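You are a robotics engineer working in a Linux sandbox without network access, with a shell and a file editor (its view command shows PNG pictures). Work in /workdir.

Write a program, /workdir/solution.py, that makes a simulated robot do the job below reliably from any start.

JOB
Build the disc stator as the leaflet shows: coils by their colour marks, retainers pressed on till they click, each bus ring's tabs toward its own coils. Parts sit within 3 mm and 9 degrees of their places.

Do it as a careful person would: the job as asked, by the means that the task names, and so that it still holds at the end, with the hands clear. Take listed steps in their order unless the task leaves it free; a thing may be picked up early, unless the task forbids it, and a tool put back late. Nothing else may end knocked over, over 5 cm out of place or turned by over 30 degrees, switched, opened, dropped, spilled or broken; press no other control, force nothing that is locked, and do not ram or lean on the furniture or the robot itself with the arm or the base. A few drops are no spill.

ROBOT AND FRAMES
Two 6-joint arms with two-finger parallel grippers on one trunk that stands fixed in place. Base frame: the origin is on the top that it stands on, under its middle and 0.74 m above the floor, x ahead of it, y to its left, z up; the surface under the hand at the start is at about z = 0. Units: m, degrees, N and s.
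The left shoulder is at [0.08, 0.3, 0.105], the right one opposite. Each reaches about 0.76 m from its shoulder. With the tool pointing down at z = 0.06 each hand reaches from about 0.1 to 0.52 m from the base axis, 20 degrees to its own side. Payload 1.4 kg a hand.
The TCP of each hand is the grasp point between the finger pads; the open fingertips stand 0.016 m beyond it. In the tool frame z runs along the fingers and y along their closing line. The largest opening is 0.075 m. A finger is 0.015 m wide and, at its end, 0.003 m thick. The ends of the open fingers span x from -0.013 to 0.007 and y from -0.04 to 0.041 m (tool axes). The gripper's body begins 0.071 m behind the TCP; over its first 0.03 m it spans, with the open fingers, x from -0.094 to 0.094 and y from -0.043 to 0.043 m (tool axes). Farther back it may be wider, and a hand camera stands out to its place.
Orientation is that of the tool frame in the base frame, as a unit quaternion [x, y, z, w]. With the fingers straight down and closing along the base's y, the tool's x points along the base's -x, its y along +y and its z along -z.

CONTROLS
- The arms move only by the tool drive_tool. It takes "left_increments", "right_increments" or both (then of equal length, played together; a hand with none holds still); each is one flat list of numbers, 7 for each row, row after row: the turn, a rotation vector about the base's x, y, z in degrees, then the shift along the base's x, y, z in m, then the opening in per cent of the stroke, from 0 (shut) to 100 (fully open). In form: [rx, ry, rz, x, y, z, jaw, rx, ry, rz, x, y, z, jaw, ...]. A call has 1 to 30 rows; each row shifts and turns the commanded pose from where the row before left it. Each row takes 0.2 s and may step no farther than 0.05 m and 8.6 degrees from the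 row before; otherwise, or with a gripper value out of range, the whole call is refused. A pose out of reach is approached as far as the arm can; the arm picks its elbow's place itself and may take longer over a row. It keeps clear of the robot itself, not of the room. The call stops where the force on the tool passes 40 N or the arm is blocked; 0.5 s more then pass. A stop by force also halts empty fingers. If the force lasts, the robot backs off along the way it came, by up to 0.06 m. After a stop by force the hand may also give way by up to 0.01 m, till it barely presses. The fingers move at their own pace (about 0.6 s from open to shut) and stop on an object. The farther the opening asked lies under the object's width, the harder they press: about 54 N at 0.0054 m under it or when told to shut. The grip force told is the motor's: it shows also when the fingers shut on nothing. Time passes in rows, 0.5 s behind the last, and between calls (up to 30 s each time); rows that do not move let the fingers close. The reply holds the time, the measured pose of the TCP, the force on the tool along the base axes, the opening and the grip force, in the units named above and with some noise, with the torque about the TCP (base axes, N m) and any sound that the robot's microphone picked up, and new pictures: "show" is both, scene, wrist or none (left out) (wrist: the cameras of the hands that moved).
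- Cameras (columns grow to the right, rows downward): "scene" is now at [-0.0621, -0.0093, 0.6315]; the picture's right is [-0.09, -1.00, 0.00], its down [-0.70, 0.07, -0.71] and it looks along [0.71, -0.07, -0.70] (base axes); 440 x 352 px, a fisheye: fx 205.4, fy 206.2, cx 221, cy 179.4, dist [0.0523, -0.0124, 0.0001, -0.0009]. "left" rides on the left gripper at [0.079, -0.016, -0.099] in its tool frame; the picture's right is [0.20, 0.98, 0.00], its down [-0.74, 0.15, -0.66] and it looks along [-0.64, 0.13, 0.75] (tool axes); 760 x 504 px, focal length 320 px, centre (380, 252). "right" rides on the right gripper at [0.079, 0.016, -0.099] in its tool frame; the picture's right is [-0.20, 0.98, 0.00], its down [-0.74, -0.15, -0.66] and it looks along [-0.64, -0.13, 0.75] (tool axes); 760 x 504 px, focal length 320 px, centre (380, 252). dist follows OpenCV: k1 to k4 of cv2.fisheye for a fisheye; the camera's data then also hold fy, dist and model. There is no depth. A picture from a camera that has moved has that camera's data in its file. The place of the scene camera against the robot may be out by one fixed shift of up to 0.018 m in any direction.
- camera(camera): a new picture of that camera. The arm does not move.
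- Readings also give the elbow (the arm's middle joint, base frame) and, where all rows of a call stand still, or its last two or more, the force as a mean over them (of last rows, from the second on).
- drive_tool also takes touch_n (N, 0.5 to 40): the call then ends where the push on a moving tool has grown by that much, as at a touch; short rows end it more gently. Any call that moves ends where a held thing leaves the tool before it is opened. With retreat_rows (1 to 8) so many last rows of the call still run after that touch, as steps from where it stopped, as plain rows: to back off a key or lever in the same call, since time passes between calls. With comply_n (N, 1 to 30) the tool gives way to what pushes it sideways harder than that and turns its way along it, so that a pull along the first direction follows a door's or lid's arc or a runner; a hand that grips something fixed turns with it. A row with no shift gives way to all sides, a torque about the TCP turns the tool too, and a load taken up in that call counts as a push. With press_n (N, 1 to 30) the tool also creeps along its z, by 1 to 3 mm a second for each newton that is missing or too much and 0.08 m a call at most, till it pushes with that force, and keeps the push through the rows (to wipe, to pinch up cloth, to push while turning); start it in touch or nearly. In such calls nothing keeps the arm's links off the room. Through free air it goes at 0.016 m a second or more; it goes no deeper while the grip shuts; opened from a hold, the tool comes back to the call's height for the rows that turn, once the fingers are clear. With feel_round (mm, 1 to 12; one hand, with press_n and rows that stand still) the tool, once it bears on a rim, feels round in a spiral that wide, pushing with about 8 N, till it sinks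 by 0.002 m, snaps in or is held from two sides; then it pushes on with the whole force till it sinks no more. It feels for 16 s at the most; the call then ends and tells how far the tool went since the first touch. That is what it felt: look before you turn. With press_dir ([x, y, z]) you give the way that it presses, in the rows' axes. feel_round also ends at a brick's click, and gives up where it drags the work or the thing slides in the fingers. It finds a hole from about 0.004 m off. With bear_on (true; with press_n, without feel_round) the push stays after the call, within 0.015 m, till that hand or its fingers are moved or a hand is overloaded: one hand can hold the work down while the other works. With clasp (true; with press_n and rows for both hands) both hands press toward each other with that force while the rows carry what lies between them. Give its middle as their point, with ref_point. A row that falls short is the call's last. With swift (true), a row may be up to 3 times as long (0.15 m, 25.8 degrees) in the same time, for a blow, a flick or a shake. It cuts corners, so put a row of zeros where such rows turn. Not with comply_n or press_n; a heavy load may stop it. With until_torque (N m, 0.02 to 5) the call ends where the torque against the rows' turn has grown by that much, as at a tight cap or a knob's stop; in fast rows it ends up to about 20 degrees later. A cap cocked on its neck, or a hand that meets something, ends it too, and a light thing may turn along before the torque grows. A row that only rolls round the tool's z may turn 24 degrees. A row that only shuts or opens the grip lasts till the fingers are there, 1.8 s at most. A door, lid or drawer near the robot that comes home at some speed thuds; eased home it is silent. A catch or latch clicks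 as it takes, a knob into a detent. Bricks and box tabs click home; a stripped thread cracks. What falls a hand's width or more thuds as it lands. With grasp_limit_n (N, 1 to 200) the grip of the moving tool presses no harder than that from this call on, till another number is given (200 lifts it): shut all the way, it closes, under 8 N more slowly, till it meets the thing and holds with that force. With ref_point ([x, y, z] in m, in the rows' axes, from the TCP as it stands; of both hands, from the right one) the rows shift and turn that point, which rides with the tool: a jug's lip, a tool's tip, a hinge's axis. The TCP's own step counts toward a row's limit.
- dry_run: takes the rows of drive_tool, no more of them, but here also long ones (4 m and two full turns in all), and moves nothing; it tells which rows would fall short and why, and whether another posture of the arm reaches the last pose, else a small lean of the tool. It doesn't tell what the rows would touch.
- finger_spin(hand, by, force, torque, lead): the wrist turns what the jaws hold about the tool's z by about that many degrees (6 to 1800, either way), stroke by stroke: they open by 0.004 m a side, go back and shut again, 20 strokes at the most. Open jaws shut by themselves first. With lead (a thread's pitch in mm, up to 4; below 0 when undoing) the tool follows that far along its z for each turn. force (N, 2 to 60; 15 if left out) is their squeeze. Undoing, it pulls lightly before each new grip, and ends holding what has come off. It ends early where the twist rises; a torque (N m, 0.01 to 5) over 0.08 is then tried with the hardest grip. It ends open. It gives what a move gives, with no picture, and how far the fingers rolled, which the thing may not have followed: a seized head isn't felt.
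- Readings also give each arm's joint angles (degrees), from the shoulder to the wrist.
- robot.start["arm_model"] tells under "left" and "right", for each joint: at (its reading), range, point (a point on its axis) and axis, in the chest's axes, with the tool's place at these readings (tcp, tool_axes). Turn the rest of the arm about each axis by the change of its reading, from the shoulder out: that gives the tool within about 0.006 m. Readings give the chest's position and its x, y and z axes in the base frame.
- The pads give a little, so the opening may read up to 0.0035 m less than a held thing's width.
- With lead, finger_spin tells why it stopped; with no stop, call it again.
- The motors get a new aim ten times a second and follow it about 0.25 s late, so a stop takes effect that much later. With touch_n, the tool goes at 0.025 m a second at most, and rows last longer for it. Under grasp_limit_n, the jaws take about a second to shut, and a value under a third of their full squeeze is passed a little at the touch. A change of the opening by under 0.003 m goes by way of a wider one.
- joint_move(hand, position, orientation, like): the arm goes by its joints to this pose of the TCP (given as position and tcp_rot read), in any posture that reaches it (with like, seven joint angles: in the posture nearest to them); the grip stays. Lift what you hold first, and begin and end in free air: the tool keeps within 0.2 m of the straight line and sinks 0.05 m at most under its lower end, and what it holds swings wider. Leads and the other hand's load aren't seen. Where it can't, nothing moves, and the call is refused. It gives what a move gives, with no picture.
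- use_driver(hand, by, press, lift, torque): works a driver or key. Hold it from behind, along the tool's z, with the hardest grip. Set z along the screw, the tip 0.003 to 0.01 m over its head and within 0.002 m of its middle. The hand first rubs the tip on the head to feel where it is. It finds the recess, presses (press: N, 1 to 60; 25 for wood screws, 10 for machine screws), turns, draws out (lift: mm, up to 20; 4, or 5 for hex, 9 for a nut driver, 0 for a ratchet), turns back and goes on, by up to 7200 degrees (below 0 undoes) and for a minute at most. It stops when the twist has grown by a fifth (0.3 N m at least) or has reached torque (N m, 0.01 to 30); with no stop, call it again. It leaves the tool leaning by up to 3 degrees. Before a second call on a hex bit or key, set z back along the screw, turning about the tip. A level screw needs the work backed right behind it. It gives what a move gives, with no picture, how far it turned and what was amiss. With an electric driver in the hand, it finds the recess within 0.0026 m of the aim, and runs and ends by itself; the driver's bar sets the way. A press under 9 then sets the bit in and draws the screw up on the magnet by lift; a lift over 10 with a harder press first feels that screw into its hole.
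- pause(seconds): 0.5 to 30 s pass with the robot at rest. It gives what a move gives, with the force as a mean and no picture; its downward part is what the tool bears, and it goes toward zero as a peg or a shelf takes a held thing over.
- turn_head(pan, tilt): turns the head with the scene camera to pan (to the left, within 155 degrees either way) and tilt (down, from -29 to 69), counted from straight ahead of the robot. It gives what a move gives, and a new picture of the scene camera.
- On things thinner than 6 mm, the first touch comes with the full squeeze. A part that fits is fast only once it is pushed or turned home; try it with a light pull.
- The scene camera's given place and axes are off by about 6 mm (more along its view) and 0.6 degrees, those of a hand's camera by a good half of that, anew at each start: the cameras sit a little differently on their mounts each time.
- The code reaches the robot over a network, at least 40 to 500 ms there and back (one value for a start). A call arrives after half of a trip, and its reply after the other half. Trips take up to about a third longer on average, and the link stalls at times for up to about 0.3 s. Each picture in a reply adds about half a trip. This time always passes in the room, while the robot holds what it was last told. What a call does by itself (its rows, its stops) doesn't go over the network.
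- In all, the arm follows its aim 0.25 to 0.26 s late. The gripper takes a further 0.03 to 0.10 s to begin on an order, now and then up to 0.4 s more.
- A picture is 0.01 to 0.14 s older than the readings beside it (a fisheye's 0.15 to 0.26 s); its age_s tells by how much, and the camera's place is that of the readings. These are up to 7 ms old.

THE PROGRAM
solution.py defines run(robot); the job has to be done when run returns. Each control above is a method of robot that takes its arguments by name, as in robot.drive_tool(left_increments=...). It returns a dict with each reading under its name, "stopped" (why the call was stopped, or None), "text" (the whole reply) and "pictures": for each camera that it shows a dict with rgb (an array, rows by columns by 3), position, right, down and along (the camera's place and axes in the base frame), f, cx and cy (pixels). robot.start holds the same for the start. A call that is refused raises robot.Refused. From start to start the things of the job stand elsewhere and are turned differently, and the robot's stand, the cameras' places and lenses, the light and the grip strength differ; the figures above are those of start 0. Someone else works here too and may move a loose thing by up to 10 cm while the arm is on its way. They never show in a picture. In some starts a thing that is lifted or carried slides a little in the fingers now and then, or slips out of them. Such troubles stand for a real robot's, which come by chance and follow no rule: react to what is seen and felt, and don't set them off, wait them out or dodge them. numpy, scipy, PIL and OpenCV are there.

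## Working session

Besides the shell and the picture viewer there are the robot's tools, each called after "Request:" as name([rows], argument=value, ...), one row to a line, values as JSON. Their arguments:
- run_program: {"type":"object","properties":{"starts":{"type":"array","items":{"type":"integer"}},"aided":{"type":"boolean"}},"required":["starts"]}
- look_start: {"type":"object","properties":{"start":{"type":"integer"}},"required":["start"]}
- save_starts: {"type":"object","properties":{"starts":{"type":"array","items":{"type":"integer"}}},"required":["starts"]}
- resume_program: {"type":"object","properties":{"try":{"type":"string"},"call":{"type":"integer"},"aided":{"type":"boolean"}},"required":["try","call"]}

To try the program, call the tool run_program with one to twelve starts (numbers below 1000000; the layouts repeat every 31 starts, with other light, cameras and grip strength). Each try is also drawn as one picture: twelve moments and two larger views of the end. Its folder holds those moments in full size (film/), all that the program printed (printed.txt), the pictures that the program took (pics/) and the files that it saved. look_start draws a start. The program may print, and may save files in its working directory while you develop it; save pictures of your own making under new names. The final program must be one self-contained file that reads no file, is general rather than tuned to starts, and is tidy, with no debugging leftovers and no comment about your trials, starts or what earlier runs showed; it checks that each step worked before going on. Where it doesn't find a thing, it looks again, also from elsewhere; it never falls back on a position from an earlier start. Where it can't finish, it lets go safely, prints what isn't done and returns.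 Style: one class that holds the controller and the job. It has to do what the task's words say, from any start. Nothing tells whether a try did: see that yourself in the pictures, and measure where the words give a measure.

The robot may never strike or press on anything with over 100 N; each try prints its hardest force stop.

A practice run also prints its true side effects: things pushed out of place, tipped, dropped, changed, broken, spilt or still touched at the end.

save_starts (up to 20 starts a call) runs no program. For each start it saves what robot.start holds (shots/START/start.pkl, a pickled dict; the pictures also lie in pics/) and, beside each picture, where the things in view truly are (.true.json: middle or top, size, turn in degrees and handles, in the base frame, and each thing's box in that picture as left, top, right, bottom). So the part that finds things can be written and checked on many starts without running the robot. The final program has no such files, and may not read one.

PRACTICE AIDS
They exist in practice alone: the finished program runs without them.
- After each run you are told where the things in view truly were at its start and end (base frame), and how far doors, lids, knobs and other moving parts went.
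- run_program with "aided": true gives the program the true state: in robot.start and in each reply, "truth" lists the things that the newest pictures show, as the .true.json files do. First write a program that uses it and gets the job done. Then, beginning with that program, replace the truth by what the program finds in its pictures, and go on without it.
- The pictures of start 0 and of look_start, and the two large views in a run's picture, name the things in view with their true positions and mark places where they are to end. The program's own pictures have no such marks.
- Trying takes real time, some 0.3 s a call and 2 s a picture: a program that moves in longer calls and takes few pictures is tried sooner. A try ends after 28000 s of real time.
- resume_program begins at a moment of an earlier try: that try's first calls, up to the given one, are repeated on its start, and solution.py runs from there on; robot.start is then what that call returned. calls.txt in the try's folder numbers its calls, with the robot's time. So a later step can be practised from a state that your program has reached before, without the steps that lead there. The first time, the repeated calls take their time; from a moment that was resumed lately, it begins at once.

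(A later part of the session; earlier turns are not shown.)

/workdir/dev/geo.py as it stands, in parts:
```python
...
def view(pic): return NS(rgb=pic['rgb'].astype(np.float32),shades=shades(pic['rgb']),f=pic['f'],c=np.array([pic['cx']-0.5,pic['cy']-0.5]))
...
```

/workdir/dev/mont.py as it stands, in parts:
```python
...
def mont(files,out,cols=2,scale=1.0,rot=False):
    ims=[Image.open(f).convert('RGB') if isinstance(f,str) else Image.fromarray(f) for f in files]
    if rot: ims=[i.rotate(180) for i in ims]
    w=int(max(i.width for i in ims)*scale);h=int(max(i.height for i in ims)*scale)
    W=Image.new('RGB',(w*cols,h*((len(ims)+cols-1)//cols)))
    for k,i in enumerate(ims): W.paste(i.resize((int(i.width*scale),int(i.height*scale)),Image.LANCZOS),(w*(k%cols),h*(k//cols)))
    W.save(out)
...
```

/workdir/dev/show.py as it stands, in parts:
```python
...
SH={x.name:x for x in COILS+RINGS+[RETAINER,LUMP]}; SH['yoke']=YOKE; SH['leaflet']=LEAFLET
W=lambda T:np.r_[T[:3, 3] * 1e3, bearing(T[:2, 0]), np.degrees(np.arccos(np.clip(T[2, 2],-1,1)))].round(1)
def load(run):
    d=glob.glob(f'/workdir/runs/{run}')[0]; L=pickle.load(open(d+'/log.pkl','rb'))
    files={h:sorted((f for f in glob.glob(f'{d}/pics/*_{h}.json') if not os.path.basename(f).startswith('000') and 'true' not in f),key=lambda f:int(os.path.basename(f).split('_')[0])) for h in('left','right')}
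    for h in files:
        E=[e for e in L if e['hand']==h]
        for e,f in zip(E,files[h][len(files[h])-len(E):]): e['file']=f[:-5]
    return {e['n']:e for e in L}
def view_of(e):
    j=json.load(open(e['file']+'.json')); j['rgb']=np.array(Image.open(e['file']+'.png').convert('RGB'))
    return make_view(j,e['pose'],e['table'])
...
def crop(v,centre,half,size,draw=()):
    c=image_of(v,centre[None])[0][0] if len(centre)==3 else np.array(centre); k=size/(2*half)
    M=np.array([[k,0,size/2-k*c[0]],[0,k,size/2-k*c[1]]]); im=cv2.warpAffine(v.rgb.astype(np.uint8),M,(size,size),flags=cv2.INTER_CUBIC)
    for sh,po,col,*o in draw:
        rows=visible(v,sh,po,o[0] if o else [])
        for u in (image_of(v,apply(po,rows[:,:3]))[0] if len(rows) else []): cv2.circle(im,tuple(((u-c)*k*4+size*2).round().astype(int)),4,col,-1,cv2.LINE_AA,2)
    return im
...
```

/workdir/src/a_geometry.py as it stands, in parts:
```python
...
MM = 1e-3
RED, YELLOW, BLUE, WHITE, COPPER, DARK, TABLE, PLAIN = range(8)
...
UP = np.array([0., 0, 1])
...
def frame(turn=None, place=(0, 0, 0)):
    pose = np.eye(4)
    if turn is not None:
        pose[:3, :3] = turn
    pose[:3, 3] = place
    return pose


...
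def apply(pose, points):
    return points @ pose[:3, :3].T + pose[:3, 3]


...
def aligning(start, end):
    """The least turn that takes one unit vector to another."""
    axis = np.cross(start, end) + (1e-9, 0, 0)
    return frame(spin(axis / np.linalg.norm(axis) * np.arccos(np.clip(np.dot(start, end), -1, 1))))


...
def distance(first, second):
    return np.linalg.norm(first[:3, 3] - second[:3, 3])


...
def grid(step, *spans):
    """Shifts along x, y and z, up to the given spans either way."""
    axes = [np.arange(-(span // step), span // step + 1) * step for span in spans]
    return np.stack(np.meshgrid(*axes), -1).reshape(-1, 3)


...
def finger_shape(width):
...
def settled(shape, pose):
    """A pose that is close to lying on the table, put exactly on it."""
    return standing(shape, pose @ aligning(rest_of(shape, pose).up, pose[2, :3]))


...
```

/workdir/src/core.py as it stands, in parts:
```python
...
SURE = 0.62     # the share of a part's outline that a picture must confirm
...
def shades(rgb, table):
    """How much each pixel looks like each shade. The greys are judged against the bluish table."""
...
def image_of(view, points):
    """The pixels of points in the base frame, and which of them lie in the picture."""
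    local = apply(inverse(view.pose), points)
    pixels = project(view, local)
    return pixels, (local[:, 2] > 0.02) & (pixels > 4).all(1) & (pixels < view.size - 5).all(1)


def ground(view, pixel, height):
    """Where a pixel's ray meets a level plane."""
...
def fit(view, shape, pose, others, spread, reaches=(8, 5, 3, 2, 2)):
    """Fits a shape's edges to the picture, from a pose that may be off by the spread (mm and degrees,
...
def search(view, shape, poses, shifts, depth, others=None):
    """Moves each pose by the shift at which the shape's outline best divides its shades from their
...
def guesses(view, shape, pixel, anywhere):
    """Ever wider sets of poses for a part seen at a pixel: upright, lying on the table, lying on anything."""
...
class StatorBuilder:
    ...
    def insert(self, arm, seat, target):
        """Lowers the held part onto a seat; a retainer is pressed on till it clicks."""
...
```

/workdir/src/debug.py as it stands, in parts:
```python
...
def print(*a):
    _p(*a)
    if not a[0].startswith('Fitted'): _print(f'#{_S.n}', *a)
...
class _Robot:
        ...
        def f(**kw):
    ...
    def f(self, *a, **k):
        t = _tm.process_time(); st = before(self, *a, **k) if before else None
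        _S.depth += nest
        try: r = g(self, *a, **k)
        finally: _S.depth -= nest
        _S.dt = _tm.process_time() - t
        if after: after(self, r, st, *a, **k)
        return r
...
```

View /workdir/view/a.png

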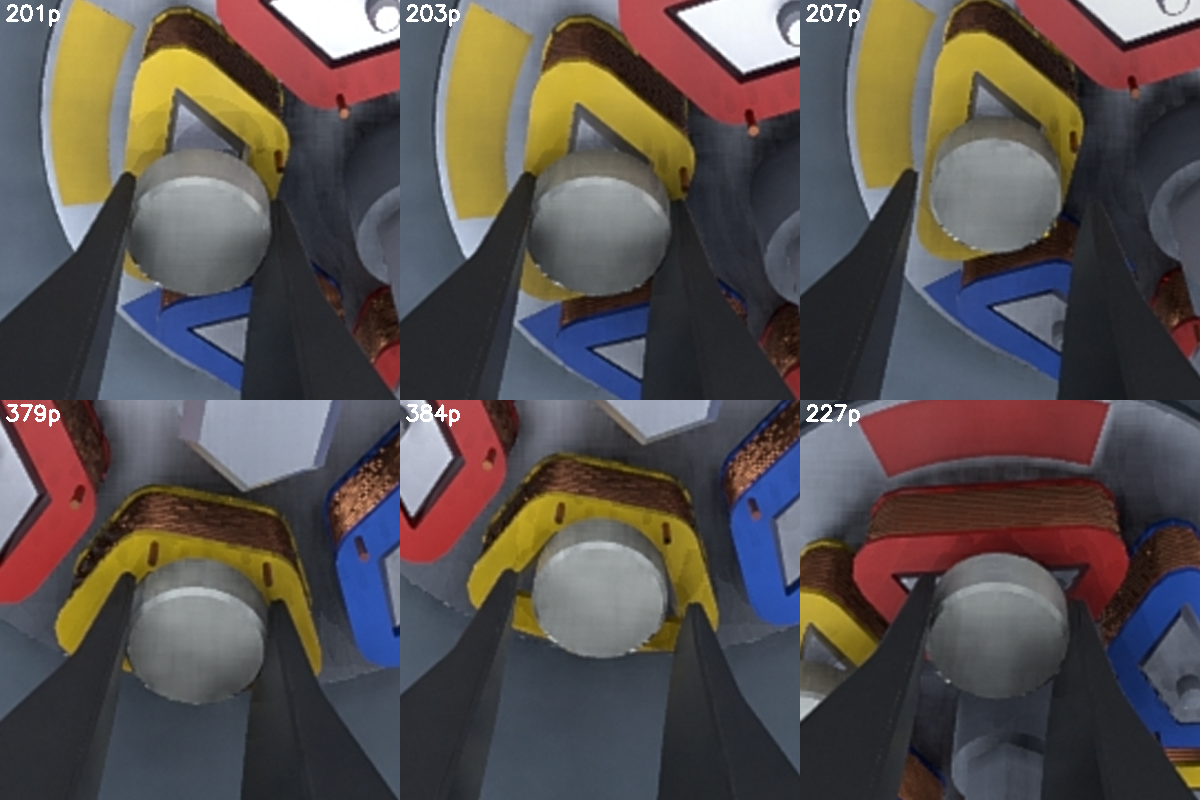

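```bash
cd /workdir; grep -h "notice" runs/017_start*/dbg.txt | cut -c1-260 | head -100
```

```text
    #32 notice cpu 1.3 +red coil[386.4 416.3  12.8 144.8   1.4] +yellow coil[446.4 503.7  13.2   5.9   0.6] +blue coil[ 335.   520.1   14.9 -140.     0.5] +unknown thing[201.6 775.6  16.    0.    0. ]
    #34 notice cpu 0.3 +blue coil[453.6 323.5  12.9   0.1   0.6]
    #36 notice cpu 0.7 +yellow coil[345.7 284.7  13.   84.7   0.2] +retainer[458.3 109.8   4.8   6.6   0.3]
    #38 notice cpu 0.9 +red coil[160.  193.1  14.1  20.5   0.8] +unknown thing[182.   71.2  16.    0.    0. ]
    #40 notice cpu 0.2 -unknown thing[182.   71.2  16.    0.    0. ] +retainer[174.6  63.2   9.   -1.2   0.8] +retainer[307.4 -73.6   7.5   2.4   0.8] +retainer[ 272.9 -154.6    7.5    0.1    1.5]
    #43 notice cpu 0.4 +red bus ring[ 617.3 -154.5    3.3  114.6    0.4] +retainer[ 439.9 -150.2    4.6   -1.6    0.4] +retainer[387.1 -34.9   4.3  -1.9   0.3]
    #45 notice cpu 0.5 +yellow bus ring[ 436.6 -253.4    2.2    6.     0.4] +blue bus ring[ 246.  -225.9    3.   160.2    0.2]
    #51 notice cpu 1.9 +retainer[561.  363.   13.2  91.2  89.2]
    #53 notice cpu 2.0
    #90 notice cpu 0.8 -retainer[559.6 363.4  13.8  82.   90.7]
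    #132 notice cpu 0.8 +unknown thing[551.9 324.9  16.    0.    0. ]
    #170 notice cpu 0.1 -unknown thing[551.9 324.9  16.    0.    0. ]
    #209 notice cpu 0.6 -retainer[460.3 105.5   2.4   4.8   0.3]
    #243 notice cpu 0.2 +retainer[462.1 107.8   6.1  -0.    0.9]
    #320 notice cpu 0.7 +unknown thing[538.4 373.1  16.    0.    0. ]
    #333 notice cpu 0.0 -unknown thing[538.4 373.1  16.    0.    0. ]
    #363 notice cpu 0.2 -blue bus ring[ 246.  -225.9    3.   160.2    0.2]
    #387 notice cpu 0.6 +unknown thing[ 247.6 -210.9   16.     0.     0. ]
    #390 notice cpu 0.3 -unknown thing[ 247.6 -210.9   16.     0.     0. ] +blue bus ring[ 243.4 -224.9    4.1  161.1    0.8]
  #447 notice cpu 0.5 +unknown thing[572.9 -53.2  16.    0.    0. ]
    #28 notice cpu 0.7 +yellow coil[555.3 658.1  16.4 -88.3   0.1] +blue coil[367.2 672.   18.  -98.3   0.8] +blue coil[475.4 465.5  12.7  31.9   0.6]
    #30 notice cpu 0.9 +red coil[349.8 443.   13.6 136.8   1.1] +red coil[293.7 533.8  14.7 176.6   0.7]
    #32 notice cpu 0.6 +red bus ring[422.9 -61.    7.4  42.    1.3] +blue bus ring[272.5 -49.6   7.  116.7   1.1] +retainer[249.6 153.7   7.7   1.5   1.3] +retainer[267.4  81.4   6.5   0.    1.2] +retainer[359.2 101.    6.5  -0.9   0.7] +retainer[336.   50.   
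    #35 notice cpu 0.9 +yellow bus ring[ 469.2 -191.3    2.6   42.5    0.4] +unknown thing[ 436.4 -360.6   16.     0.     0. ]
    #41 notice cpu 0.7 +unknown thing[526.3 369.9  16.    0.    0. ]
    #43 notice cpu 0.8 -unknown thing[526.3 369.9  16.    0.    0. ] +retainer[526.3 370.7  14.5 169.7  90.4]
    #57 notice cpu 0.8 +unknown thing[144.  458.9  16.    0.    0. ]
    #65 notice cpu 0.7 -unknown thing[144.  458.9  16.    0.    0. ] +yellow coil[133.1 445.4  14.6  31.3   0.5]
    #115 notice cpu 0.9 -yellow coil[555.3 658.1  16.4 -88.3   0.1] +unknown thing[576.6 664.   16.    0.    0. ]
  #117 notice cpu 0.8 -unknown thing[576.6 664.   16.    0.    0. ] +yellow coil[558.2 659.8  19.6 -88.5   0.5]
    #119 notice cpu 0.9 -yellow coil[558.2 659.8  19.6 -88.5   0.5] +unknown thing[581.3 665.8  16.    0.    0. ]
  #121 notice cpu 0.5 -unknown thing[581.3 665.8  16.    0.    0. ] +yellow coil[560.  660.6  22.  -88.6   0.8]
    #123 notice cpu 0.8 -yellow coil[560.  660.6  22.  -88.6   0.8] +unknown thing[607.2 672.4  16.    0.    0. ]
  #125 notice cpu 0.3 -unknown thing[607.2 672.4  16.    0.    0. ] +yellow coil[557.6 658.5  21.  -88.1   0.8]
    #127 notice cpu 0.8 -yellow coil[557.6 658.5  21.  -88.1   0.8] +unknown thing[611.3 674.3  16.    0.    0. ]
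  #129 notice cpu 0.4 -unknown thing[611.3 674.3  16.    0.    0. ] +yellow coil[556.4 657.9  16.9 -88.3   0.4]
    #131 notice cpu 0.9 -yellow coil[556.4 657.9  16.9 -88.3   0.4] +unknown thing[581.8 665.5  16.    0.    0. ]
  #133 notice cpu 0.3 -unknown thing[581.8 665.5  16.    0.    0. ] +yellow coil[555.6 658.2  17.  -88.5   0.2]
    #145 notice cpu 1.6 +retainer[535.9 364.6   6.3  -0.    0.6]
    #153 notice cpu 0.7 -retainer[535.1 365.1   5.9  -0.    0.6]
    #156 notice cpu 0.8 +retainer[525.3 371.5  13.4 174.2  89.4]
    #175 notice cpu 0.6 -retainer[525.3 371.5  13.4 174.2  89.4]
    #292 notice cpu 0.2 -red bus ring[420.4 -59.3   8.4  40.9   0.9]
    #309 notice cpu 0.3 -yellow bus ring[ 469.2 -191.3    2.6   42.5    0.4] +red bus ring[422.8 -59.8  11.2  41.5   0.9]
    #344 notice cpu 0.3 +unknown thing[514.5 114.   16.    0.    0. ]
    #362 notice cpu 1.2 +yellow bus ring[ 469.2 -191.9    2.6   42.4    0.5] +unknown thing[ 551.2 -378.4   16.     0.     0. ]
    #34 notice cpu 1.0 +red coil[412.5 321.3  10.8  79.8   0.8] +yellow coil[ 322.9  447.6   12.7 -109.6    0.2] +blue coil[434.3 262.4  11.3 104.6   0.8] +retainer[569.1 268.8   7.7  -1.1   0.3]
    #36 notice cpu 0.7 +red coil[293.5 233.8  12.3 -45.4   0.9] +blue coil[182.9 270.   12.2  33.9   0.3]
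    #38 notice cpu 1.2 -retainer[569.1 268.8   7.7  -1.1   0.3] +yellow coil[517.9 123.3  13.5  -9.9   0.4] +retainer[419.  -65.6   1.8   1.2   0.6] +retainer[ 483.8 -120.8    3.8   -0.3    0.3]
    #40 notice cpu 0.2 +retainer[160.7   8.1   8.7  -1.5   1. ] +retainer[ 264.2 -133.     7.2    0.2    0.8] +retainer[357.3 -45.    4.8  -0.    0.6]
    #43 notice cpu 0.6 +red bus ring[ 426.7 -250.     3.2  158.3    0.7] +yellow bus ring[ 434.9 -332.9    4.    19.4    0.8] +retainer[ 401.4 -129.     3.4    1.3    0.5]
    #45 notice cpu 0.5 +blue bus ring[ 328.3 -216.7    1.7   60.1    0.4]
    #47 notice cpu 1.3 +unknown thing[ 228.9 -558.7   16.     0.     0. ]
    #49 notice cpu 0.1 -unknown thing[ 228.9 -558.7   16.     0.     0. ]
  #60 notice cpu 1.4 +red coil[294.9 232.2  13.  -46.1   0.9]
  #108 notice cpu 0.5 +yellow coil[ 352.3  306.3   14.5 -148.5    0.2]
    #205 notice cpu 0.9 -retainer[416.7 -64.2  -0.3  -0.6   0.8]
    #222 notice cpu 0.2 +retainer[414.5 -66.5   2.8   0.4   0.7]
  #306 notice cpu 0.2 +retainer[418.4 -64.2   2.7   0.1   0.6]
    #328 notice cpu 0.2 -yellow bus ring[ 418.5 -331.9    0.1   19.     0.8]
    #331 notice cpu 0.3 +yellow bus ring[ 432.4 -337.6    4.    20.4    1.2]
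    #30 notice cpu 1.6 +red coil[377.1 398.9  10.2  54.5   0.9] +yellow coil[426.8 479.   11.1 112.1   0.8] +blue coil[ 217.8  489.8   12.7 -139.7    1. ] +unknown thing[163.3 717.5  16.    0.    0. ]
    #32 notice cpu 0.7 +yellow coil[185.  380.   14.1 110.9   0.7]
    #34 notice cpu 0.9 +blue coil[ 456.1  258.6   12.4 -175.9    0.9]
    #36 notice cpu 0.3 +red coil[217.1 227.8  13.7 169.6   1.1] +retainer[195.9 -16.    5.9  -1.5   0.2]
    #39 notice cpu 0.7 +red bus ring[ 378.5 -271.     5.2  150.5    1.6] +retainer[ 329.6 -120.3    6.8   -2.7    0.9] +retainer[ 386.3 -188.8    5.    -2.     0.9] +retainer[322.2 -64.1   6.5   3.    0.6]
    #41 notice cpu 0.3 +retainer[ 235.4 -234.1    5.1    1.6    1.4] +retainer[ 209.4 -106.     6.3    0.9    0.7]
    #44 notice cpu 0.4 +blue bus ring[ 139.9 -205.1   11.4   59.3    1.5]
    #47 notice cpu 0.4 +yellow bus ring[ 294.6 -353.5    3.9   84.6    0.7]
    #49 notice cpu 0.2 -blue bus ring[ 139.9 -205.1   11.4   59.3    1.5]
    #54 notice cpu 1.5 +unknown thing[-50.1 312.4  16.    0.    0. ]
    #87 notice cpu 0.7 +unknown thing[581.  300.5  16.    0.    0. ]
    #127 notice cpu 0.7 +unknown thing[637.9 317.   16.    0.    0. ]
    #171 notice cpu 1.0 -blue coil[ 218.3  491.4   11.6 -140.1    0.6] +unknown thing[215.1 494.1  16.    0.    0. ]
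    #196 notice cpu 0.5 -unknown thing[163.3 717.5  16.    0.    0. ] -unknown thing[215.1 494.1  16.    0.    0. ] +blue coil[ 217.7  489.8   13.  -139.8    1. ]
    #198 notice cpu 0.0 -unknown thing[-50.1 312.4  16.    0.    0. ]
    #201 notice cpu 0.4 +blue bus ring[ 139.6 -205.1   11.6   59.1    1.5]
    #204 notice cpu 0.5 -retainer[ 237.5 -238.3    8.8    1.8    0.8] -blue bus ring[ 139.6 -205.1   11.6   59.1    1.5]
    #249 notice cpu 0.3 +blue bus ring[ 139.7 -204.8   11.7   59.4    1.4]
    #252 notice cpu 0.3 +retainer[ 233.5 -235.1    5.5    0.4    0.9]
    #254 notice cpu 0.2 -blue bus ring[ 139.7 -204.8   11.7   59.4    1.4]
    #256 notice cpu 0.4 -retainer[ 233.5 -235.1    5.5    0.4    0.9]
  #261 notice cpu 0.0 -unknown thing[581.  300.5  16.    0.    0. ] -unknown thing[637.9 317.   16.    0.    0. ]
  #277 notice cpu 1.9 +retainer[258.8  88.3  28.  -13.5  67.2]
    #279 notice cpu 1.2 -retainer[258.8  88.3  28.  -13.5  67.2]
  #281 notice cpu 0.8 +blue bus ring[ 136.4 -205.2    3.3   59.1    0.4]
    #288 notice cpu 1.3 +retainer[ 233.2 -235.3    5.9   -0.1    0.8]
    #292 notice cpu 0.5 -blue bus ring[ 136.4 -205.2    3.3   59.1    0.4] -retainer[ 231.7 -233.     2.1   -0.4    0.9]
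  #297 notice cpu 2.1 +retainer[286.8  20.9  26.  -18.7  73.1]
    #300 notice cpu 1.3 -retainer[286.8  20.9  26.  -18.7  73.1]
  #303 notice cpu 2.1 +blue bus ring[ 137.5 -205.5    4.8   58.8    0.9] +retainer[ 231.8 -234.4    6.9    0.7    1.4]
    #479 notice cpu 0.6 +retainer[ -85.6 -168.6   14.7   14.8   90.9]
    #481 notice cpu 0.6 +unknown thing[ -83.  -219.5   16.     0.     0. ]
    #483 notice cpu 0.1 -unknown thing[ -83.  -219.5   16.     0.     0. ]
    #485 notice cpu 1.1 -retainer[ -86.1 -169.    15.    14.9   91. ] +unknown thing[ -78.3 -168.8   16.     0.     0. ]
    #519 notice cpu 0.6 +unknown thing[137.9 716.5  16.    0.    0. ]
```

```bash
cd /workdir; python3 dev/show.py 017_start12 0 209 363
```

```text
209 [('retainer', 1.0, 105), ('retainer', 0.99, 106), ('retainer', 1.0, 107)]
363 [('retainer', 0.94, 101), ('yellow bus ring', 1.0, 154), ('retainer', 0.96, 102), ('retainer', 0.97, 103)]
```

View /workdir/view/a.png

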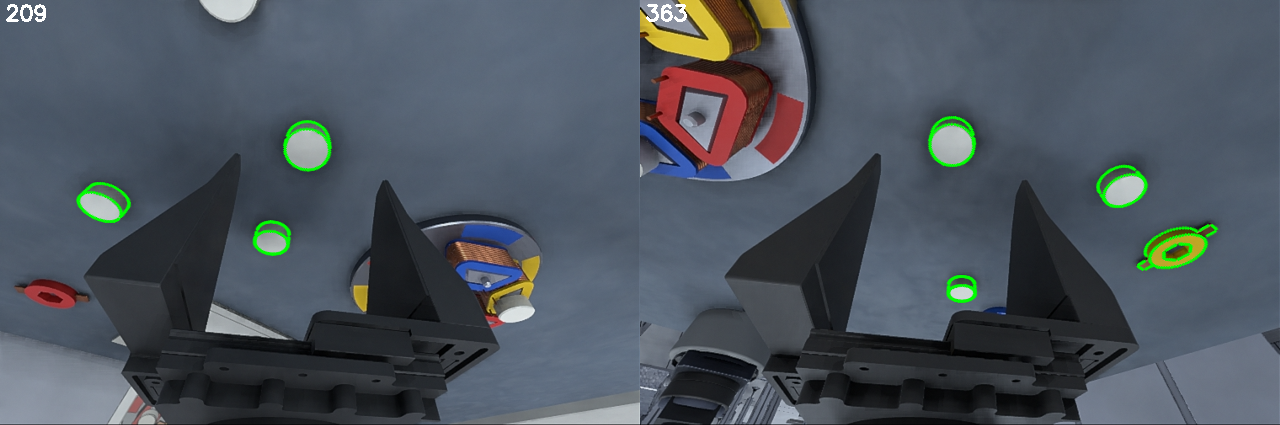

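```bash
cd /workdir; grep -n -A32 "#113" runs/017_start13/dbg.txt | head -60 | cut -c1-200; python3 dev/show.py 017_start13 0 115 119 131 135
```

```text
98:  #113 CHECK True 0.96 95 [ 0.11 -0.06 -0.14 -0.15 -0.08  0.15]
99-Fitted a yellow coil.
100:#113 t=180.1 choose left yellow coil [555.3 658.1  16.4 -88.3   0.1] pitch 43 w 0.033 cost 27.5 cpu 0.1
101-    #115 notice cpu 0.9 -yellow coil[555.3 658.1  16.4 -88.3   0.1] +unknown thing[576.6 664.   16.    0.    0. ]
102-Planning afresh for a yellow coil: it is no longer as it lay.
103-#115 look [555.3 658.1  11.6 -88.3   0. ] 0 yellow coil
104-  #117 notice cpu 0.8 -unknown thing[576.6 664.   16.    0.    0. ] +yellow coil[558.2 659.8  19.6 -88.5   0.5]
105-#117 t=190.3 choose left yellow coil [558.2 659.8  19.6 -88.5   0.5] pitch 43 w 0.033 cost 45.7 cpu 0.1
106-    #119 notice cpu 0.9 -yellow coil[558.2 659.8  19.6 -88.5   0.5] +unknown thing[581.3 665.8  16.    0.    0. ]
107-Planning afresh for a yellow coil: it is no longer as it lay.
108-#119 look [558.2 659.8  11.6 -88.5   0. ] 0 yellow coil
109-  #121 notice cpu 0.5 -unknown thing[581.3 665.8  16.    0.    0. ] +yellow coil[560.  660.6  22.  -88.6   0.8]
110-#121 t=200.8 choose left yellow coil [560.  660.6  22.  -88.6   0.8] pitch 44 w 0.033 cost 61.3 cpu 0.1
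111-    #123 notice cpu 0.8 -yellow coil[560.  660.6  22.  -88.6   0.8] +unknown thing[607.2 672.4  16.    0.    0. ]
112-Planning afresh for a yellow coil: it is no longer as it lay.
113-#123 look [560.  660.6  11.6 -88.6   0. ] 0 yellow coil
114-  #125 notice cpu 0.3 -unknown thing[607.2 672.4  16.    0.    0. ] +yellow coil[557.6 658.5  21.  -88.1   0.8]
115-#125 t=210.9 choose left yellow coil [557.6 658.5  21.  -88.1   0.8] pitch 44 w 0.033 cost 74.7 cpu 0.1
116-    #127 notice cpu 0.8 -yellow coil[557.6 658.5  21.  -88.1   0.8] +unknown thing[611.3 674.3  16.    0.    0. ]
117-Planning afresh for a yellow coil: it is no longer as it lay.
118-#127 look [557.6 658.5  11.6 -88.1   0. ] 0 yellow coil
119-  #129 notice cpu 0.4 -unknown thing[611.3 674.3  16.    0.    0. ] +yellow coil[556.4 657.9  16.9 -88.3   0.4]
120-#129 t=220.8 choose left yellow coil [556.4 657.9  16.9 -88.3   0.4] pitch 43 w 0.033 cost 89.5 cpu 0.1
121-    #131 notice cpu 0.9 -yellow coil[556.4 657.9  16.9 -88.3   0.4] +unknown thing[581.8 665.5  16.    0.    0. ]
122-Planning afresh for a yellow coil: it is no longer as it lay.
123-#131 look [556.4 657.9  11.6 -88.3   0. ] 0 yellow coil
124-  #133 notice cpu 0.3 -unknown thing[581.8 665.5  16.    0.    0. ] +yellow coil[555.6 658.2  17.  -88.5   0.2]
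125-#133 t=231.0 choose left yellow coil [555.6 658.2  17.  -88.5   0.2] pitch 43 w 0.033 cost 105.3 cpu 0.1
126-  #135 refind [553.3 657.3  18.2 -89.    1.1] tool [ 547.2  656.    64.6 -178.6  137.6] cpu 0.1
127-  #138 refind [549.9 655.2  15.9 -89.2   0.8] tool [ 548.1  657.4   35.9 -179.6  136.4] cpu 0.1
128-  #140 refind [548.6 656.   16.3 -89.1   0.8] tool [ 543.1  655.4   29.7 -179.9  136.9] cpu 0.1
129-  #143 held [ 0.41 -0.13 -0.93 -1.39  0.27 -1.02] 0.63 51 w 0.0322 
130-#143 set down
131-  spot [290.  460.   18.2 -56.2  14. ] -> [290.  460.   11.6 -56.2   0. ] pitch 30 cost 2.9 cpu 0.2
132-  #145 held [-0.26 -0.3   0.68  1.36  0.09  0.7 ] 0.96 72 w 0.0322 
115 [('yellow coil', 0.41, 49)]
119 [('yellow coil', 0.43, 51)]
131 [('yellow coil', 0.41, 49)]
135 [('yellow coil', 1.0, 93)]
```

View /workdir/view/a.png

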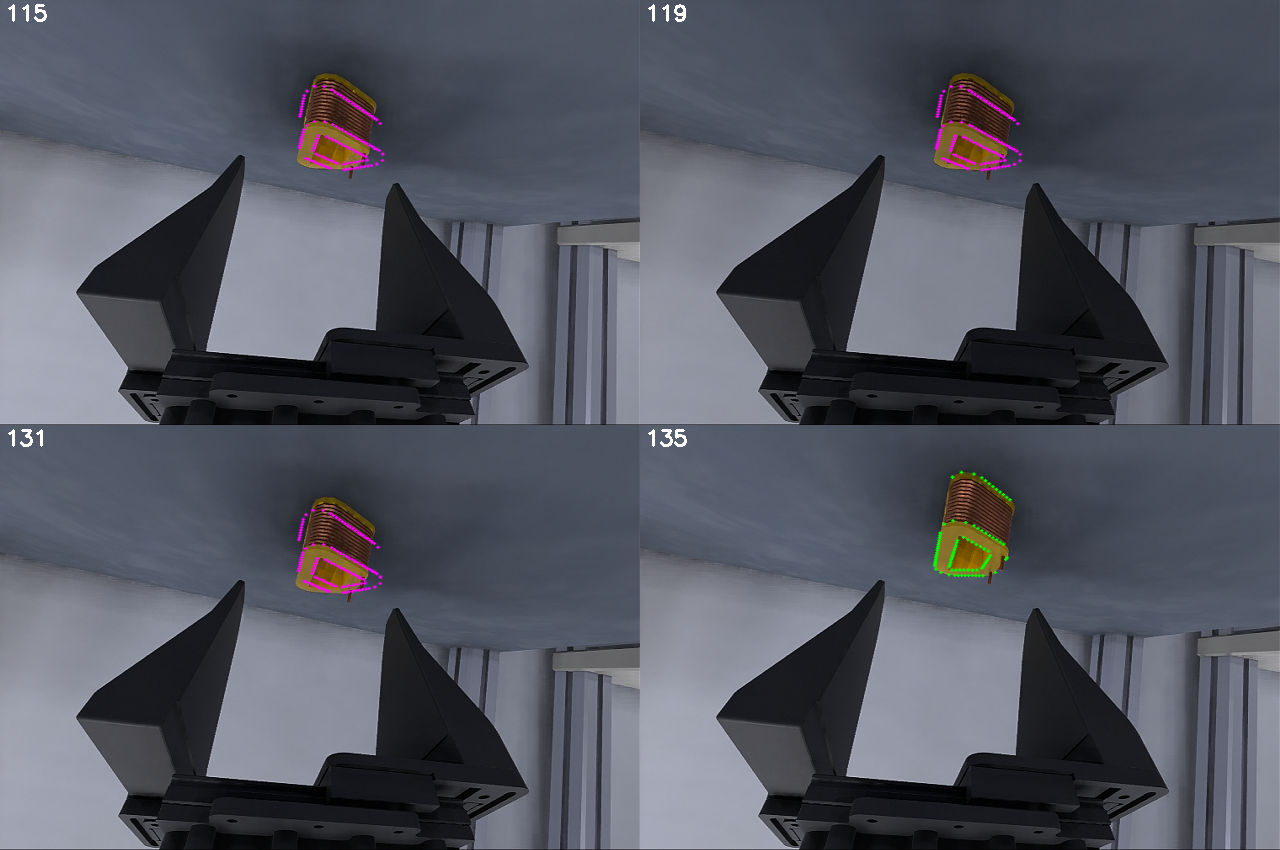

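```bash
cd /workdir; cat > dev/t_id2.py <<'E'
import sys; sys.path.insert(0,'/workdir/dev')
from show import *
def identify2(view, shapes, pixel, others, anywhere=False):
    best = Record(shape=None, share=SURE)
    ray = ground(view, pixel, 0) - view.pose[:3, 3]
    shifts = apply(aligning(UP, ray / np.linalg.norm(ray)), grid(2 * MM, 16 * MM, 16 * MM, 0))
    for stage in zip(*(guesses(view, shape, pixel, anywhere) for shape in shapes)):
        for shape, (poses, spread) in zip(shapes, stage):
            ranked = search(view, shape, poses, shifts, 1.2 * MM)
            for score, pose in ranked[:2 + int(len(poses) ** 0.5 / 2)]:
                if score > 0.2:
                    found = fit(view, shape, pose, others, spread, (8, 5, 4, 3, 2, 2))
                    if found.share > best.share and found.count >= 30:
                        best = Record(shape=shape, pose=found.pose, share=found.share)
        if best.share > 0.88:
            break
    return best
g=np.random.default_rng(0); res=[]
for run in sys.argv[1:]:
  L=load(run)
  for n,e in list(L.items()):
    P=[(a,p) for a,p in e.get('after',[]) if a!='unknown thing' and p[2,2]>.99]
    if not P: continue
    v=view_of(e); p0=v.pose
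    for a,p in P:
        ray=p[:3,3]-p0[:3,3]; el=np.degrees(np.arcsin(-ray[2]/np.linalg.norm(ray)))
        if el>45 and g.random()>0.1: continue
        d=g.normal(size=3)*[4,4,5]*MM; dz=p[2,3]-SH[a].half; d[2]-=dz; D=frame(place=d); v.pose=D@p0
        F=[(finger_shape(e['width']),D@e['tool'])]
        px=image_of(v,(D@p)[None,:3,3]+g.normal(size=3)*4*MM)[0][0]
        r=[f(v,[SH[a]],px,F) for f in (identify,identify2)]
        ok=[bool(x.shape) and distance(x.pose,D@p)<0.006 and abs(x.pose[2,2])>.98 for x in r]; res.append([el]+ok)
        if not all(ok): print(run,n,a,'el %.0f dist %.0f'%(el,np.linalg.norm(ray)*1e3),d*1e3,ok,[round(x.share,2) for x in r])
res=np.array(res); print(len(res),res[:,1:].mean(0),res[res[:,0]<35,1:].mean(0))
E
(python3 dev/t_id2.py 017_start13 017_start14 > /tmp/a.txt &  python3 dev/t_id2.py 017_start12 017_start2 > /tmp/b.txt; wait); cat /tmp/a.txt /tmp/b.txt
```

```text
017_start13 32 red bus ring el 30 dist 402 [-1.83  0.88 -8.53] [np.False_, np.True_] [1.0, 1.0]
017_start13 32 retainer el 39 dist 324 [ 5.26  1.43 -5.47] [np.True_, np.False_] [0.96, 0.94]
017_start13 32 retainer el 35 dist 352 [1.58 1.72 2.34] [np.False_, np.True_] [0.99, 0.98]
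017_start13 76 blue coil el 27 dist 258 [-5.71 -0.54 -6.23] [np.True_, np.False_] [1.0, 0.98]
017_start13 140 yellow coil el 14 dist 134 [-0.2  -1.13  3.51] [False, False] [0.62, 0.62]
017_start13 145 retainer el 23 dist 365 [ 2.35 -2.65 -3.43] [False, False] [0.62, 0.62]
017_start13 145 blue coil el 27 dist 310 [-1.91  0.65 -6.57] [np.False_, np.False_] [0.78, 0.76]
017_start13 145 blue coil el 23 dist 366 [ 9.24 -3.15  3.42] [np.False_, np.False_] [0.79, 0.79]
017_start13 151 retainer el 20 dist 353 [-2.24 -3.47 15.32] [np.False_, np.False_] [0.81, 0.64]
017_start13 151 blue coil el 23 dist 291 [ 2.71 -2.    5.38] [np.False_, np.False_] [0.64, 0.64]
017_start13 180 blue coil el 20 dist 315 [ 0.8  -1.53  8.18] [np.False_, np.False_] [0.67, 0.67]
017_start13 217 retainer el 40 dist 239 [-1.5  -0.88 -2.06] [np.True_, np.False_] [0.92, 0.87]
017_start13 220 retainer el 27 dist 244 [ 4.92 -4.42  1.96] [np.False_, np.True_] [0.68, 0.91]
017_start13 220 retainer el 22 dist 289 [-3.68  2.7  -1.83] [np.True_, np.False_] [0.94, 0.74]
017_start13 254 retainer el 38 dist 184 [ 3.68 -4.48  2.74] [False, np.True_] [0.62, 0.79]
017_start13 272 retainer el 40 dist 176 [-1.76  3.08  1.83] [False, False] [0.62, 0.62]
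017_start13 292 blue bus ring el 21 dist 307 [-0.25 -2.17 -0.81] [np.True_, np.False_] [0.94, 0.92]
017_start14 34 retainer el 31 dist 382 [-0.09  0.5   2.52] [np.False_, False] [0.65, 0.62]
017_start14 40 retainer el 31 dist 391 [-2.22  0.15 -5.77] [np.False_, np.False_] [0.93, 0.92]
017_start14 45 retainer el 40 dist 328 [3.57 3.63 4.14] [np.True_, np.False_] [0.97, 0.98]
017_start14 45 retainer el 43 dist 310 [-1.28  2.43 -0.7 ] [np.False_, np.True_] [0.86, 0.86]
017_start14 47 blue bus ring el 33 dist 394 [-2.29 -2.43 -3.99] [np.False_, np.False_] [0.88, 0.85]
017_start14 47 red bus ring el 29 dist 441 [ 5.8  -2.08  4.13] [np.True_, np.False_] [0.95, 0.95]
017_start14 60 yellow coil el 31 dist 375 [  5.06   1.91 -12.38] [np.False_, np.False_] [0.77, 0.75]
017_start14 67 red coil el 26 dist 248 [-4.97 -1.11 -9.06] [np.True_, np.False_] [0.71, 0.62]
017_start14 108 retainer el 32 dist 381 [-2.76 -2.56  6.65] [np.True_, np.False_] [0.98, 0.93]
017_start14 202 retainer el 35 dist 279 [ 8.91 -0.21  9.74] [np.False_, np.False_] [0.85, 0.83]
017_start14 205 yellow bus ring el 21 dist 332 [ 4.17 -4.3  -1.  ] [np.True_, np.False_] [0.98, 0.97]
017_start14 224 blue bus ring el 33 dist 387 [2.68 9.95 5.84] [np.False_, np.True_] [0.98, 0.96]
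017_start14 224 red bus ring el 29 dist 439 [-1.51  2.03  7.59] [np.False_, np.False_] [0.96, 0.95]
017_start14 232 retainer el 18 dist 355 [-0.3   0.33  2.65] [np.False_, np.True_] [0.96, 0.98]
017_start14 283 retainer el 37 dist 198 [4.29 1.5  8.09] [np.False_, np.False_] [0.96, 0.96]
017_start14 298 red bus ring el 31 dist 310 [ 0.92  4.54 -4.78] [np.True_, np.False_] [0.99, 0.89]
017_start14 308 red bus ring el 31 dist 310 [-5.62 -8.67  7.86] [np.False_, np.False_] [0.98, 0.98]
017_start14 308 retainer el 44 dist 230 [-1.34  4.19 12.14] [np.False_, np.False_] [0.82, 0.81]
017_start14 331 yellow bus ring el 13 dist 327 [ 3.85 -1.77 -6.98] [np.False_, np.False_] [0.98, 1.0]
017_start14 333 blue bus ring el 17 dist 233 [ -2.36 -10.05   3.94] [np.True_, False] [0.95, 0.62]
017_start14 333 retainer el 31 dist 139 [-0.06  1.12  8.68] [np.True_, False] [0.8, 0.62]
180 [0.86 0.83] [0.78 0.73]
017_start12 40 retainer el 32 dist 395 [-1.26  5.83  9.29] [np.False_, np.False_] [0.94, 0.68]
017_start12 40 retainer el 33 dist 380 [-4.74 -2.65 -3.77] [np.True_, np.False_] [0.95, 0.94]
017_start12 43 retainer el 37 dist 308 [ 1.32 -1.03 10.51] [np.False_, np.False_] [0.92, 0.92]
017_start12 45 retainer el 35 dist 353 [ 2.52  2.32 11.61] [np.False_, np.False_] [0.99, 0.99]
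017_start12 116 retainer el 27 dist 296 [-2.24 -3.47 18.96] [np.False_, np.False_] [0.71, 0.77]
017_start12 118 retainer el 26 dist 293 [-2.8  -5.89  9.47] [False, np.False_] [0.62, 0.91]
017_start12 189 retainer el 28 dist 330 [-1.38 -0.02  1.41] [np.False_, np.True_] [0.96, 0.93]
017_start12 194 retainer el 22 dist 313 [-2.98 -5.15  5.15] [False, False] [0.62, 0.62]
017_start12 209 retainer el 42 dist 235 [ 1.21 -5.04  2.71] [np.True_, np.False_] [0.98, 0.82]
017_start12 363 retainer el 33 dist 296 [-1.58 -3.52  5.33] [np.False_, np.False_] [0.79, 0.76]
017_start12 366 retainer el 36 dist 205 [2.88 0.91 2.69] [np.True_, np.False_] [0.77, 0.65]
017_start12 387 retainer el 34 dist 250 [1.45 1.78 2.69] [np.True_, np.False_] [0.98, 0.7]
017_start12 461 red bus ring el 35 dist 335 [ 2.96 -2.05 13.14] [np.False_, np.False_] [0.98, 0.98]
017_start2 44 retainer el 36 dist 312 [  6.99  -3.37 -12.1 ] [np.False_, np.False_] [0.8, 0.8]
017_start2 44 retainer el 29 dist 378 [0.37 4.73 1.22] [np.False_, np.True_] [0.77, 0.89]
017_start2 49 red bus ring el 33 dist 403 [ 2.17 -0.94  6.47] [np.True_, np.False_] [0.97, 0.96]
017_start2 103 blue coil el 36 dist 271 [-0.11  0.02 -5.77] [np.True_, np.False_] [0.79, 0.73]
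017_start2 105 blue coil el 30 dist 322 [-1.51  2.03  5.11] [np.False_, np.False_] [0.71, 0.72]
017_start2 173 blue coil el 30 dist 323 [-1.26 -3.5  -6.43] [np.False_, np.False_] [0.7, 0.71]
017_start2 201 retainer el 38 dist 298 [ -1.75  -0.59 -10.04] [np.False_, np.True_] [0.91, 0.92]
017_start2 201 retainer el 36 dist 313 [-2.66 -0.92  3.42] [np.False_, np.False_] [0.74, 0.78]
017_start2 249 retainer el 36 dist 313 [1.5  2.35 4.22] [np.False_, np.True_] [0.68, 0.92]
017_start2 249 retainer el 29 dist 377 [ 1.94  6.46 -7.8 ] [np.True_, np.False_] [0.91, 0.89]
017_start2 252 retainer el 40 dist 329 [ 0.69 -4.97 11.01] [np.False_, np.False_] [0.93, 0.91]
017_start2 265 retainer el 39 dist 323 [-0.32  0.23  0.63] [np.True_, np.False_] [0.86, 0.86]
017_start2 279 retainer el 14 dist 302 [3.96 6.53 3.52] [np.False_, np.True_] [0.8, 0.93]
017_start2 288 retainer el 41 dist 327 [ 1.29 -6.97  6.25] [np.False_, np.False_] [0.86, 0.84]
017_start2 290 red bus ring el 32 dist 403 [2.85 2.74 8.3 ] [np.False_, np.False_] [0.99, 1.0]
017_start2 300 retainer el 41 dist 147 [-3.3  -6.31 -2.2 ] [False, np.True_] [0.62, 0.88]
017_start2 303 retainer el 30 dist 378 [ 1.07 -4.69 -8.04] [np.False_, np.False_] [0.93, 0.93]
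017_start2 303 retainer el 30 dist 375 [ 5.48 -3.76  4.7 ] [np.True_, np.False_] [0.87, 0.71]
017_start2 305 retainer el 39 dist 243 [-4.06  4.48 -2.48] [np.True_, False] [0.92, 0.62]
017_start2 305 blue bus ring el 29 dist 317 [ 4.14 -3.1   4.49] [np.False_, np.True_] [0.99, 0.99]
017_start2 305 retainer el 26 dist 340 [-3.75  3.21 -8.17] [np.True_, np.False_] [0.89, 0.94]
017_start2 308 retainer el 20 dist 343 [ -5.68   2.18 -13.07] [np.False_, False] [0.89, 0.62]
017_start2 308 retainer el 34 dist 208 [-5.13  0.25  6.81] [False, np.True_] [0.62, 0.78]
017_start2 308 retainer el 32 dist 222 [-2.77 -0.53  1.79] [np.True_, False] [0.76, 0.62]
017_start2 310 retainer el 31 dist 221 [ 0.01 -0.69  4.55] [np.False_, np.True_] [0.76, 0.93]
017_start2 324 retainer el 34 dist 292 [ 3.83 -4.96  7.97] [np.False_, np.False_] [0.84, 0.83]
017_start2 324 retainer el 36 dist 274 [ 3.32 -5.73 10.26] [np.False_, np.False_] [0.88, 0.88]
017_start2 350 retainer el 38 dist 260 [  1.13   0.72 -10.66] [np.False_, np.False_] [0.77, 0.75]
017_start2 353 retainer el 24 dist 294 [-5.14  0.33  8.42] [np.False_, np.False_] [0.97, 0.97]
017_start2 353 retainer el 30 dist 238 [-0.35 -6.17  8.  ] [np.True_, False] [0.66, 0.62]
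227 [0.87 0.85] [0.81 0.79]
```

```bash
cd /workdir; cat > /tmp/t.py <<'E'
import sys; sys.path.insert(0,'/workdir/dev')
from show import *
L=load('017_start13'); e=L[115]; v=view_of(e); F=[(finger_shape(e['width']),e['tool'])]; sh=SH['yellow coil']
p=[p for a,p in e['loose'] if a=='yellow coil'][0]; p=settled(sh,p); print(W(p),W(v.pose))
best=max((fit(v,sh,frame(place=d)@p,F,(10,10,6,2,2,15),(8,5,4,3,2,2)) for d in grid(0.004,.008,.008,.008)),key=lambda f:f.share); print(W(best.pose),best.share)
px=image_of(v,p[None,:3,3])[0][0]
poses,spread=next(guesses(v,sh,px,False))
for s,q in search(v,sh,poses,grid(2.5*MM,20*MM,20*MM,0),1.2*MM)[:12]:
    f=fit(v,sh,q,F,spread,(8,5,4,3,2,2)); print(round(s,2),W(q),round(f.share,2),W(f.pose))
print(search(v,sh,[best.pose],grid(1,0,0,0),1.2*MM)[0][0])
ims=[crop(v,best.pose[:3,3],70,400,[(sh,best.pose,(0,255,0))])]
for k in (YELLOW,COPPER):
    v.rgb=np.repeat(v.shades[k][...,None]*255,3,2); ims.append(crop(v,best.pose[:3,3],70,400,[(sh,best.pose,(0,255,0))]))
mont(ims,'/workdir/view/a.png',3)
E
python3 /tmp/t.py
```

```text
[555.3 658.1  11.6 -88.3   0. ] [424.7 638.3  84.4  99.8  97.1]
[556.2 660.1  26.  -89.1   2.2] 0.979381443298969
0.35 [575.3 663.1  11.6 -15.    0. ] 0.21 [575.1 663.4  12.4 -17.9   1.2]
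0.35 [575.3 655.6  11.6 150.    0. ] 0.21 [573.3 656.3  12.3 148.5   0.1]
0.32 [567.8 665.6  11.6  30.    0. ] 0.19 [569.2 666.7  10.9  30.2   0.6]
0.29 [572.8 658.1  11.6   0.    0. ] 0.14 [571.  654.8  13.1  11.    0.4]
0.28 [572.8 663.1  11.6 120.    0. ] 0.22 [575.1 663.6  11.4 122.8   1. ]
0.28 [575.3 655.6  11.6  15.    0. ] 0.14 [574.6 648.9  12.4  27.7   0.4]
0.28 [575.3 663.1  11.6 -30.    0. ] 0.22 [573.9 662.1  13.4 -29.5   1.4]
0.28 [575.3 663.1  11.6 -45.    0. ] 0.19 [577.2 660.8  11.7 -31.1   0.4]
0.27 [572.8 658.1  11.6 135.    0. ] 0.21 [577.5 658.2  10.5 146.5   0.9]
0.26 [572.8 653.1  11.6 165.    0. ] 0.16 [570.2 654.   14.2 156.5   0.4]
0.26 [565.3 665.6  11.6  45.    0. ] 0.19 [565.4 666.4  12.5  30.5   0.6]
0.25 [575.3 668.1  11.6 105.    0. ] 0.27 [575.6 668.7  12.3 105.1   0.4]
0.8479481140772501
```

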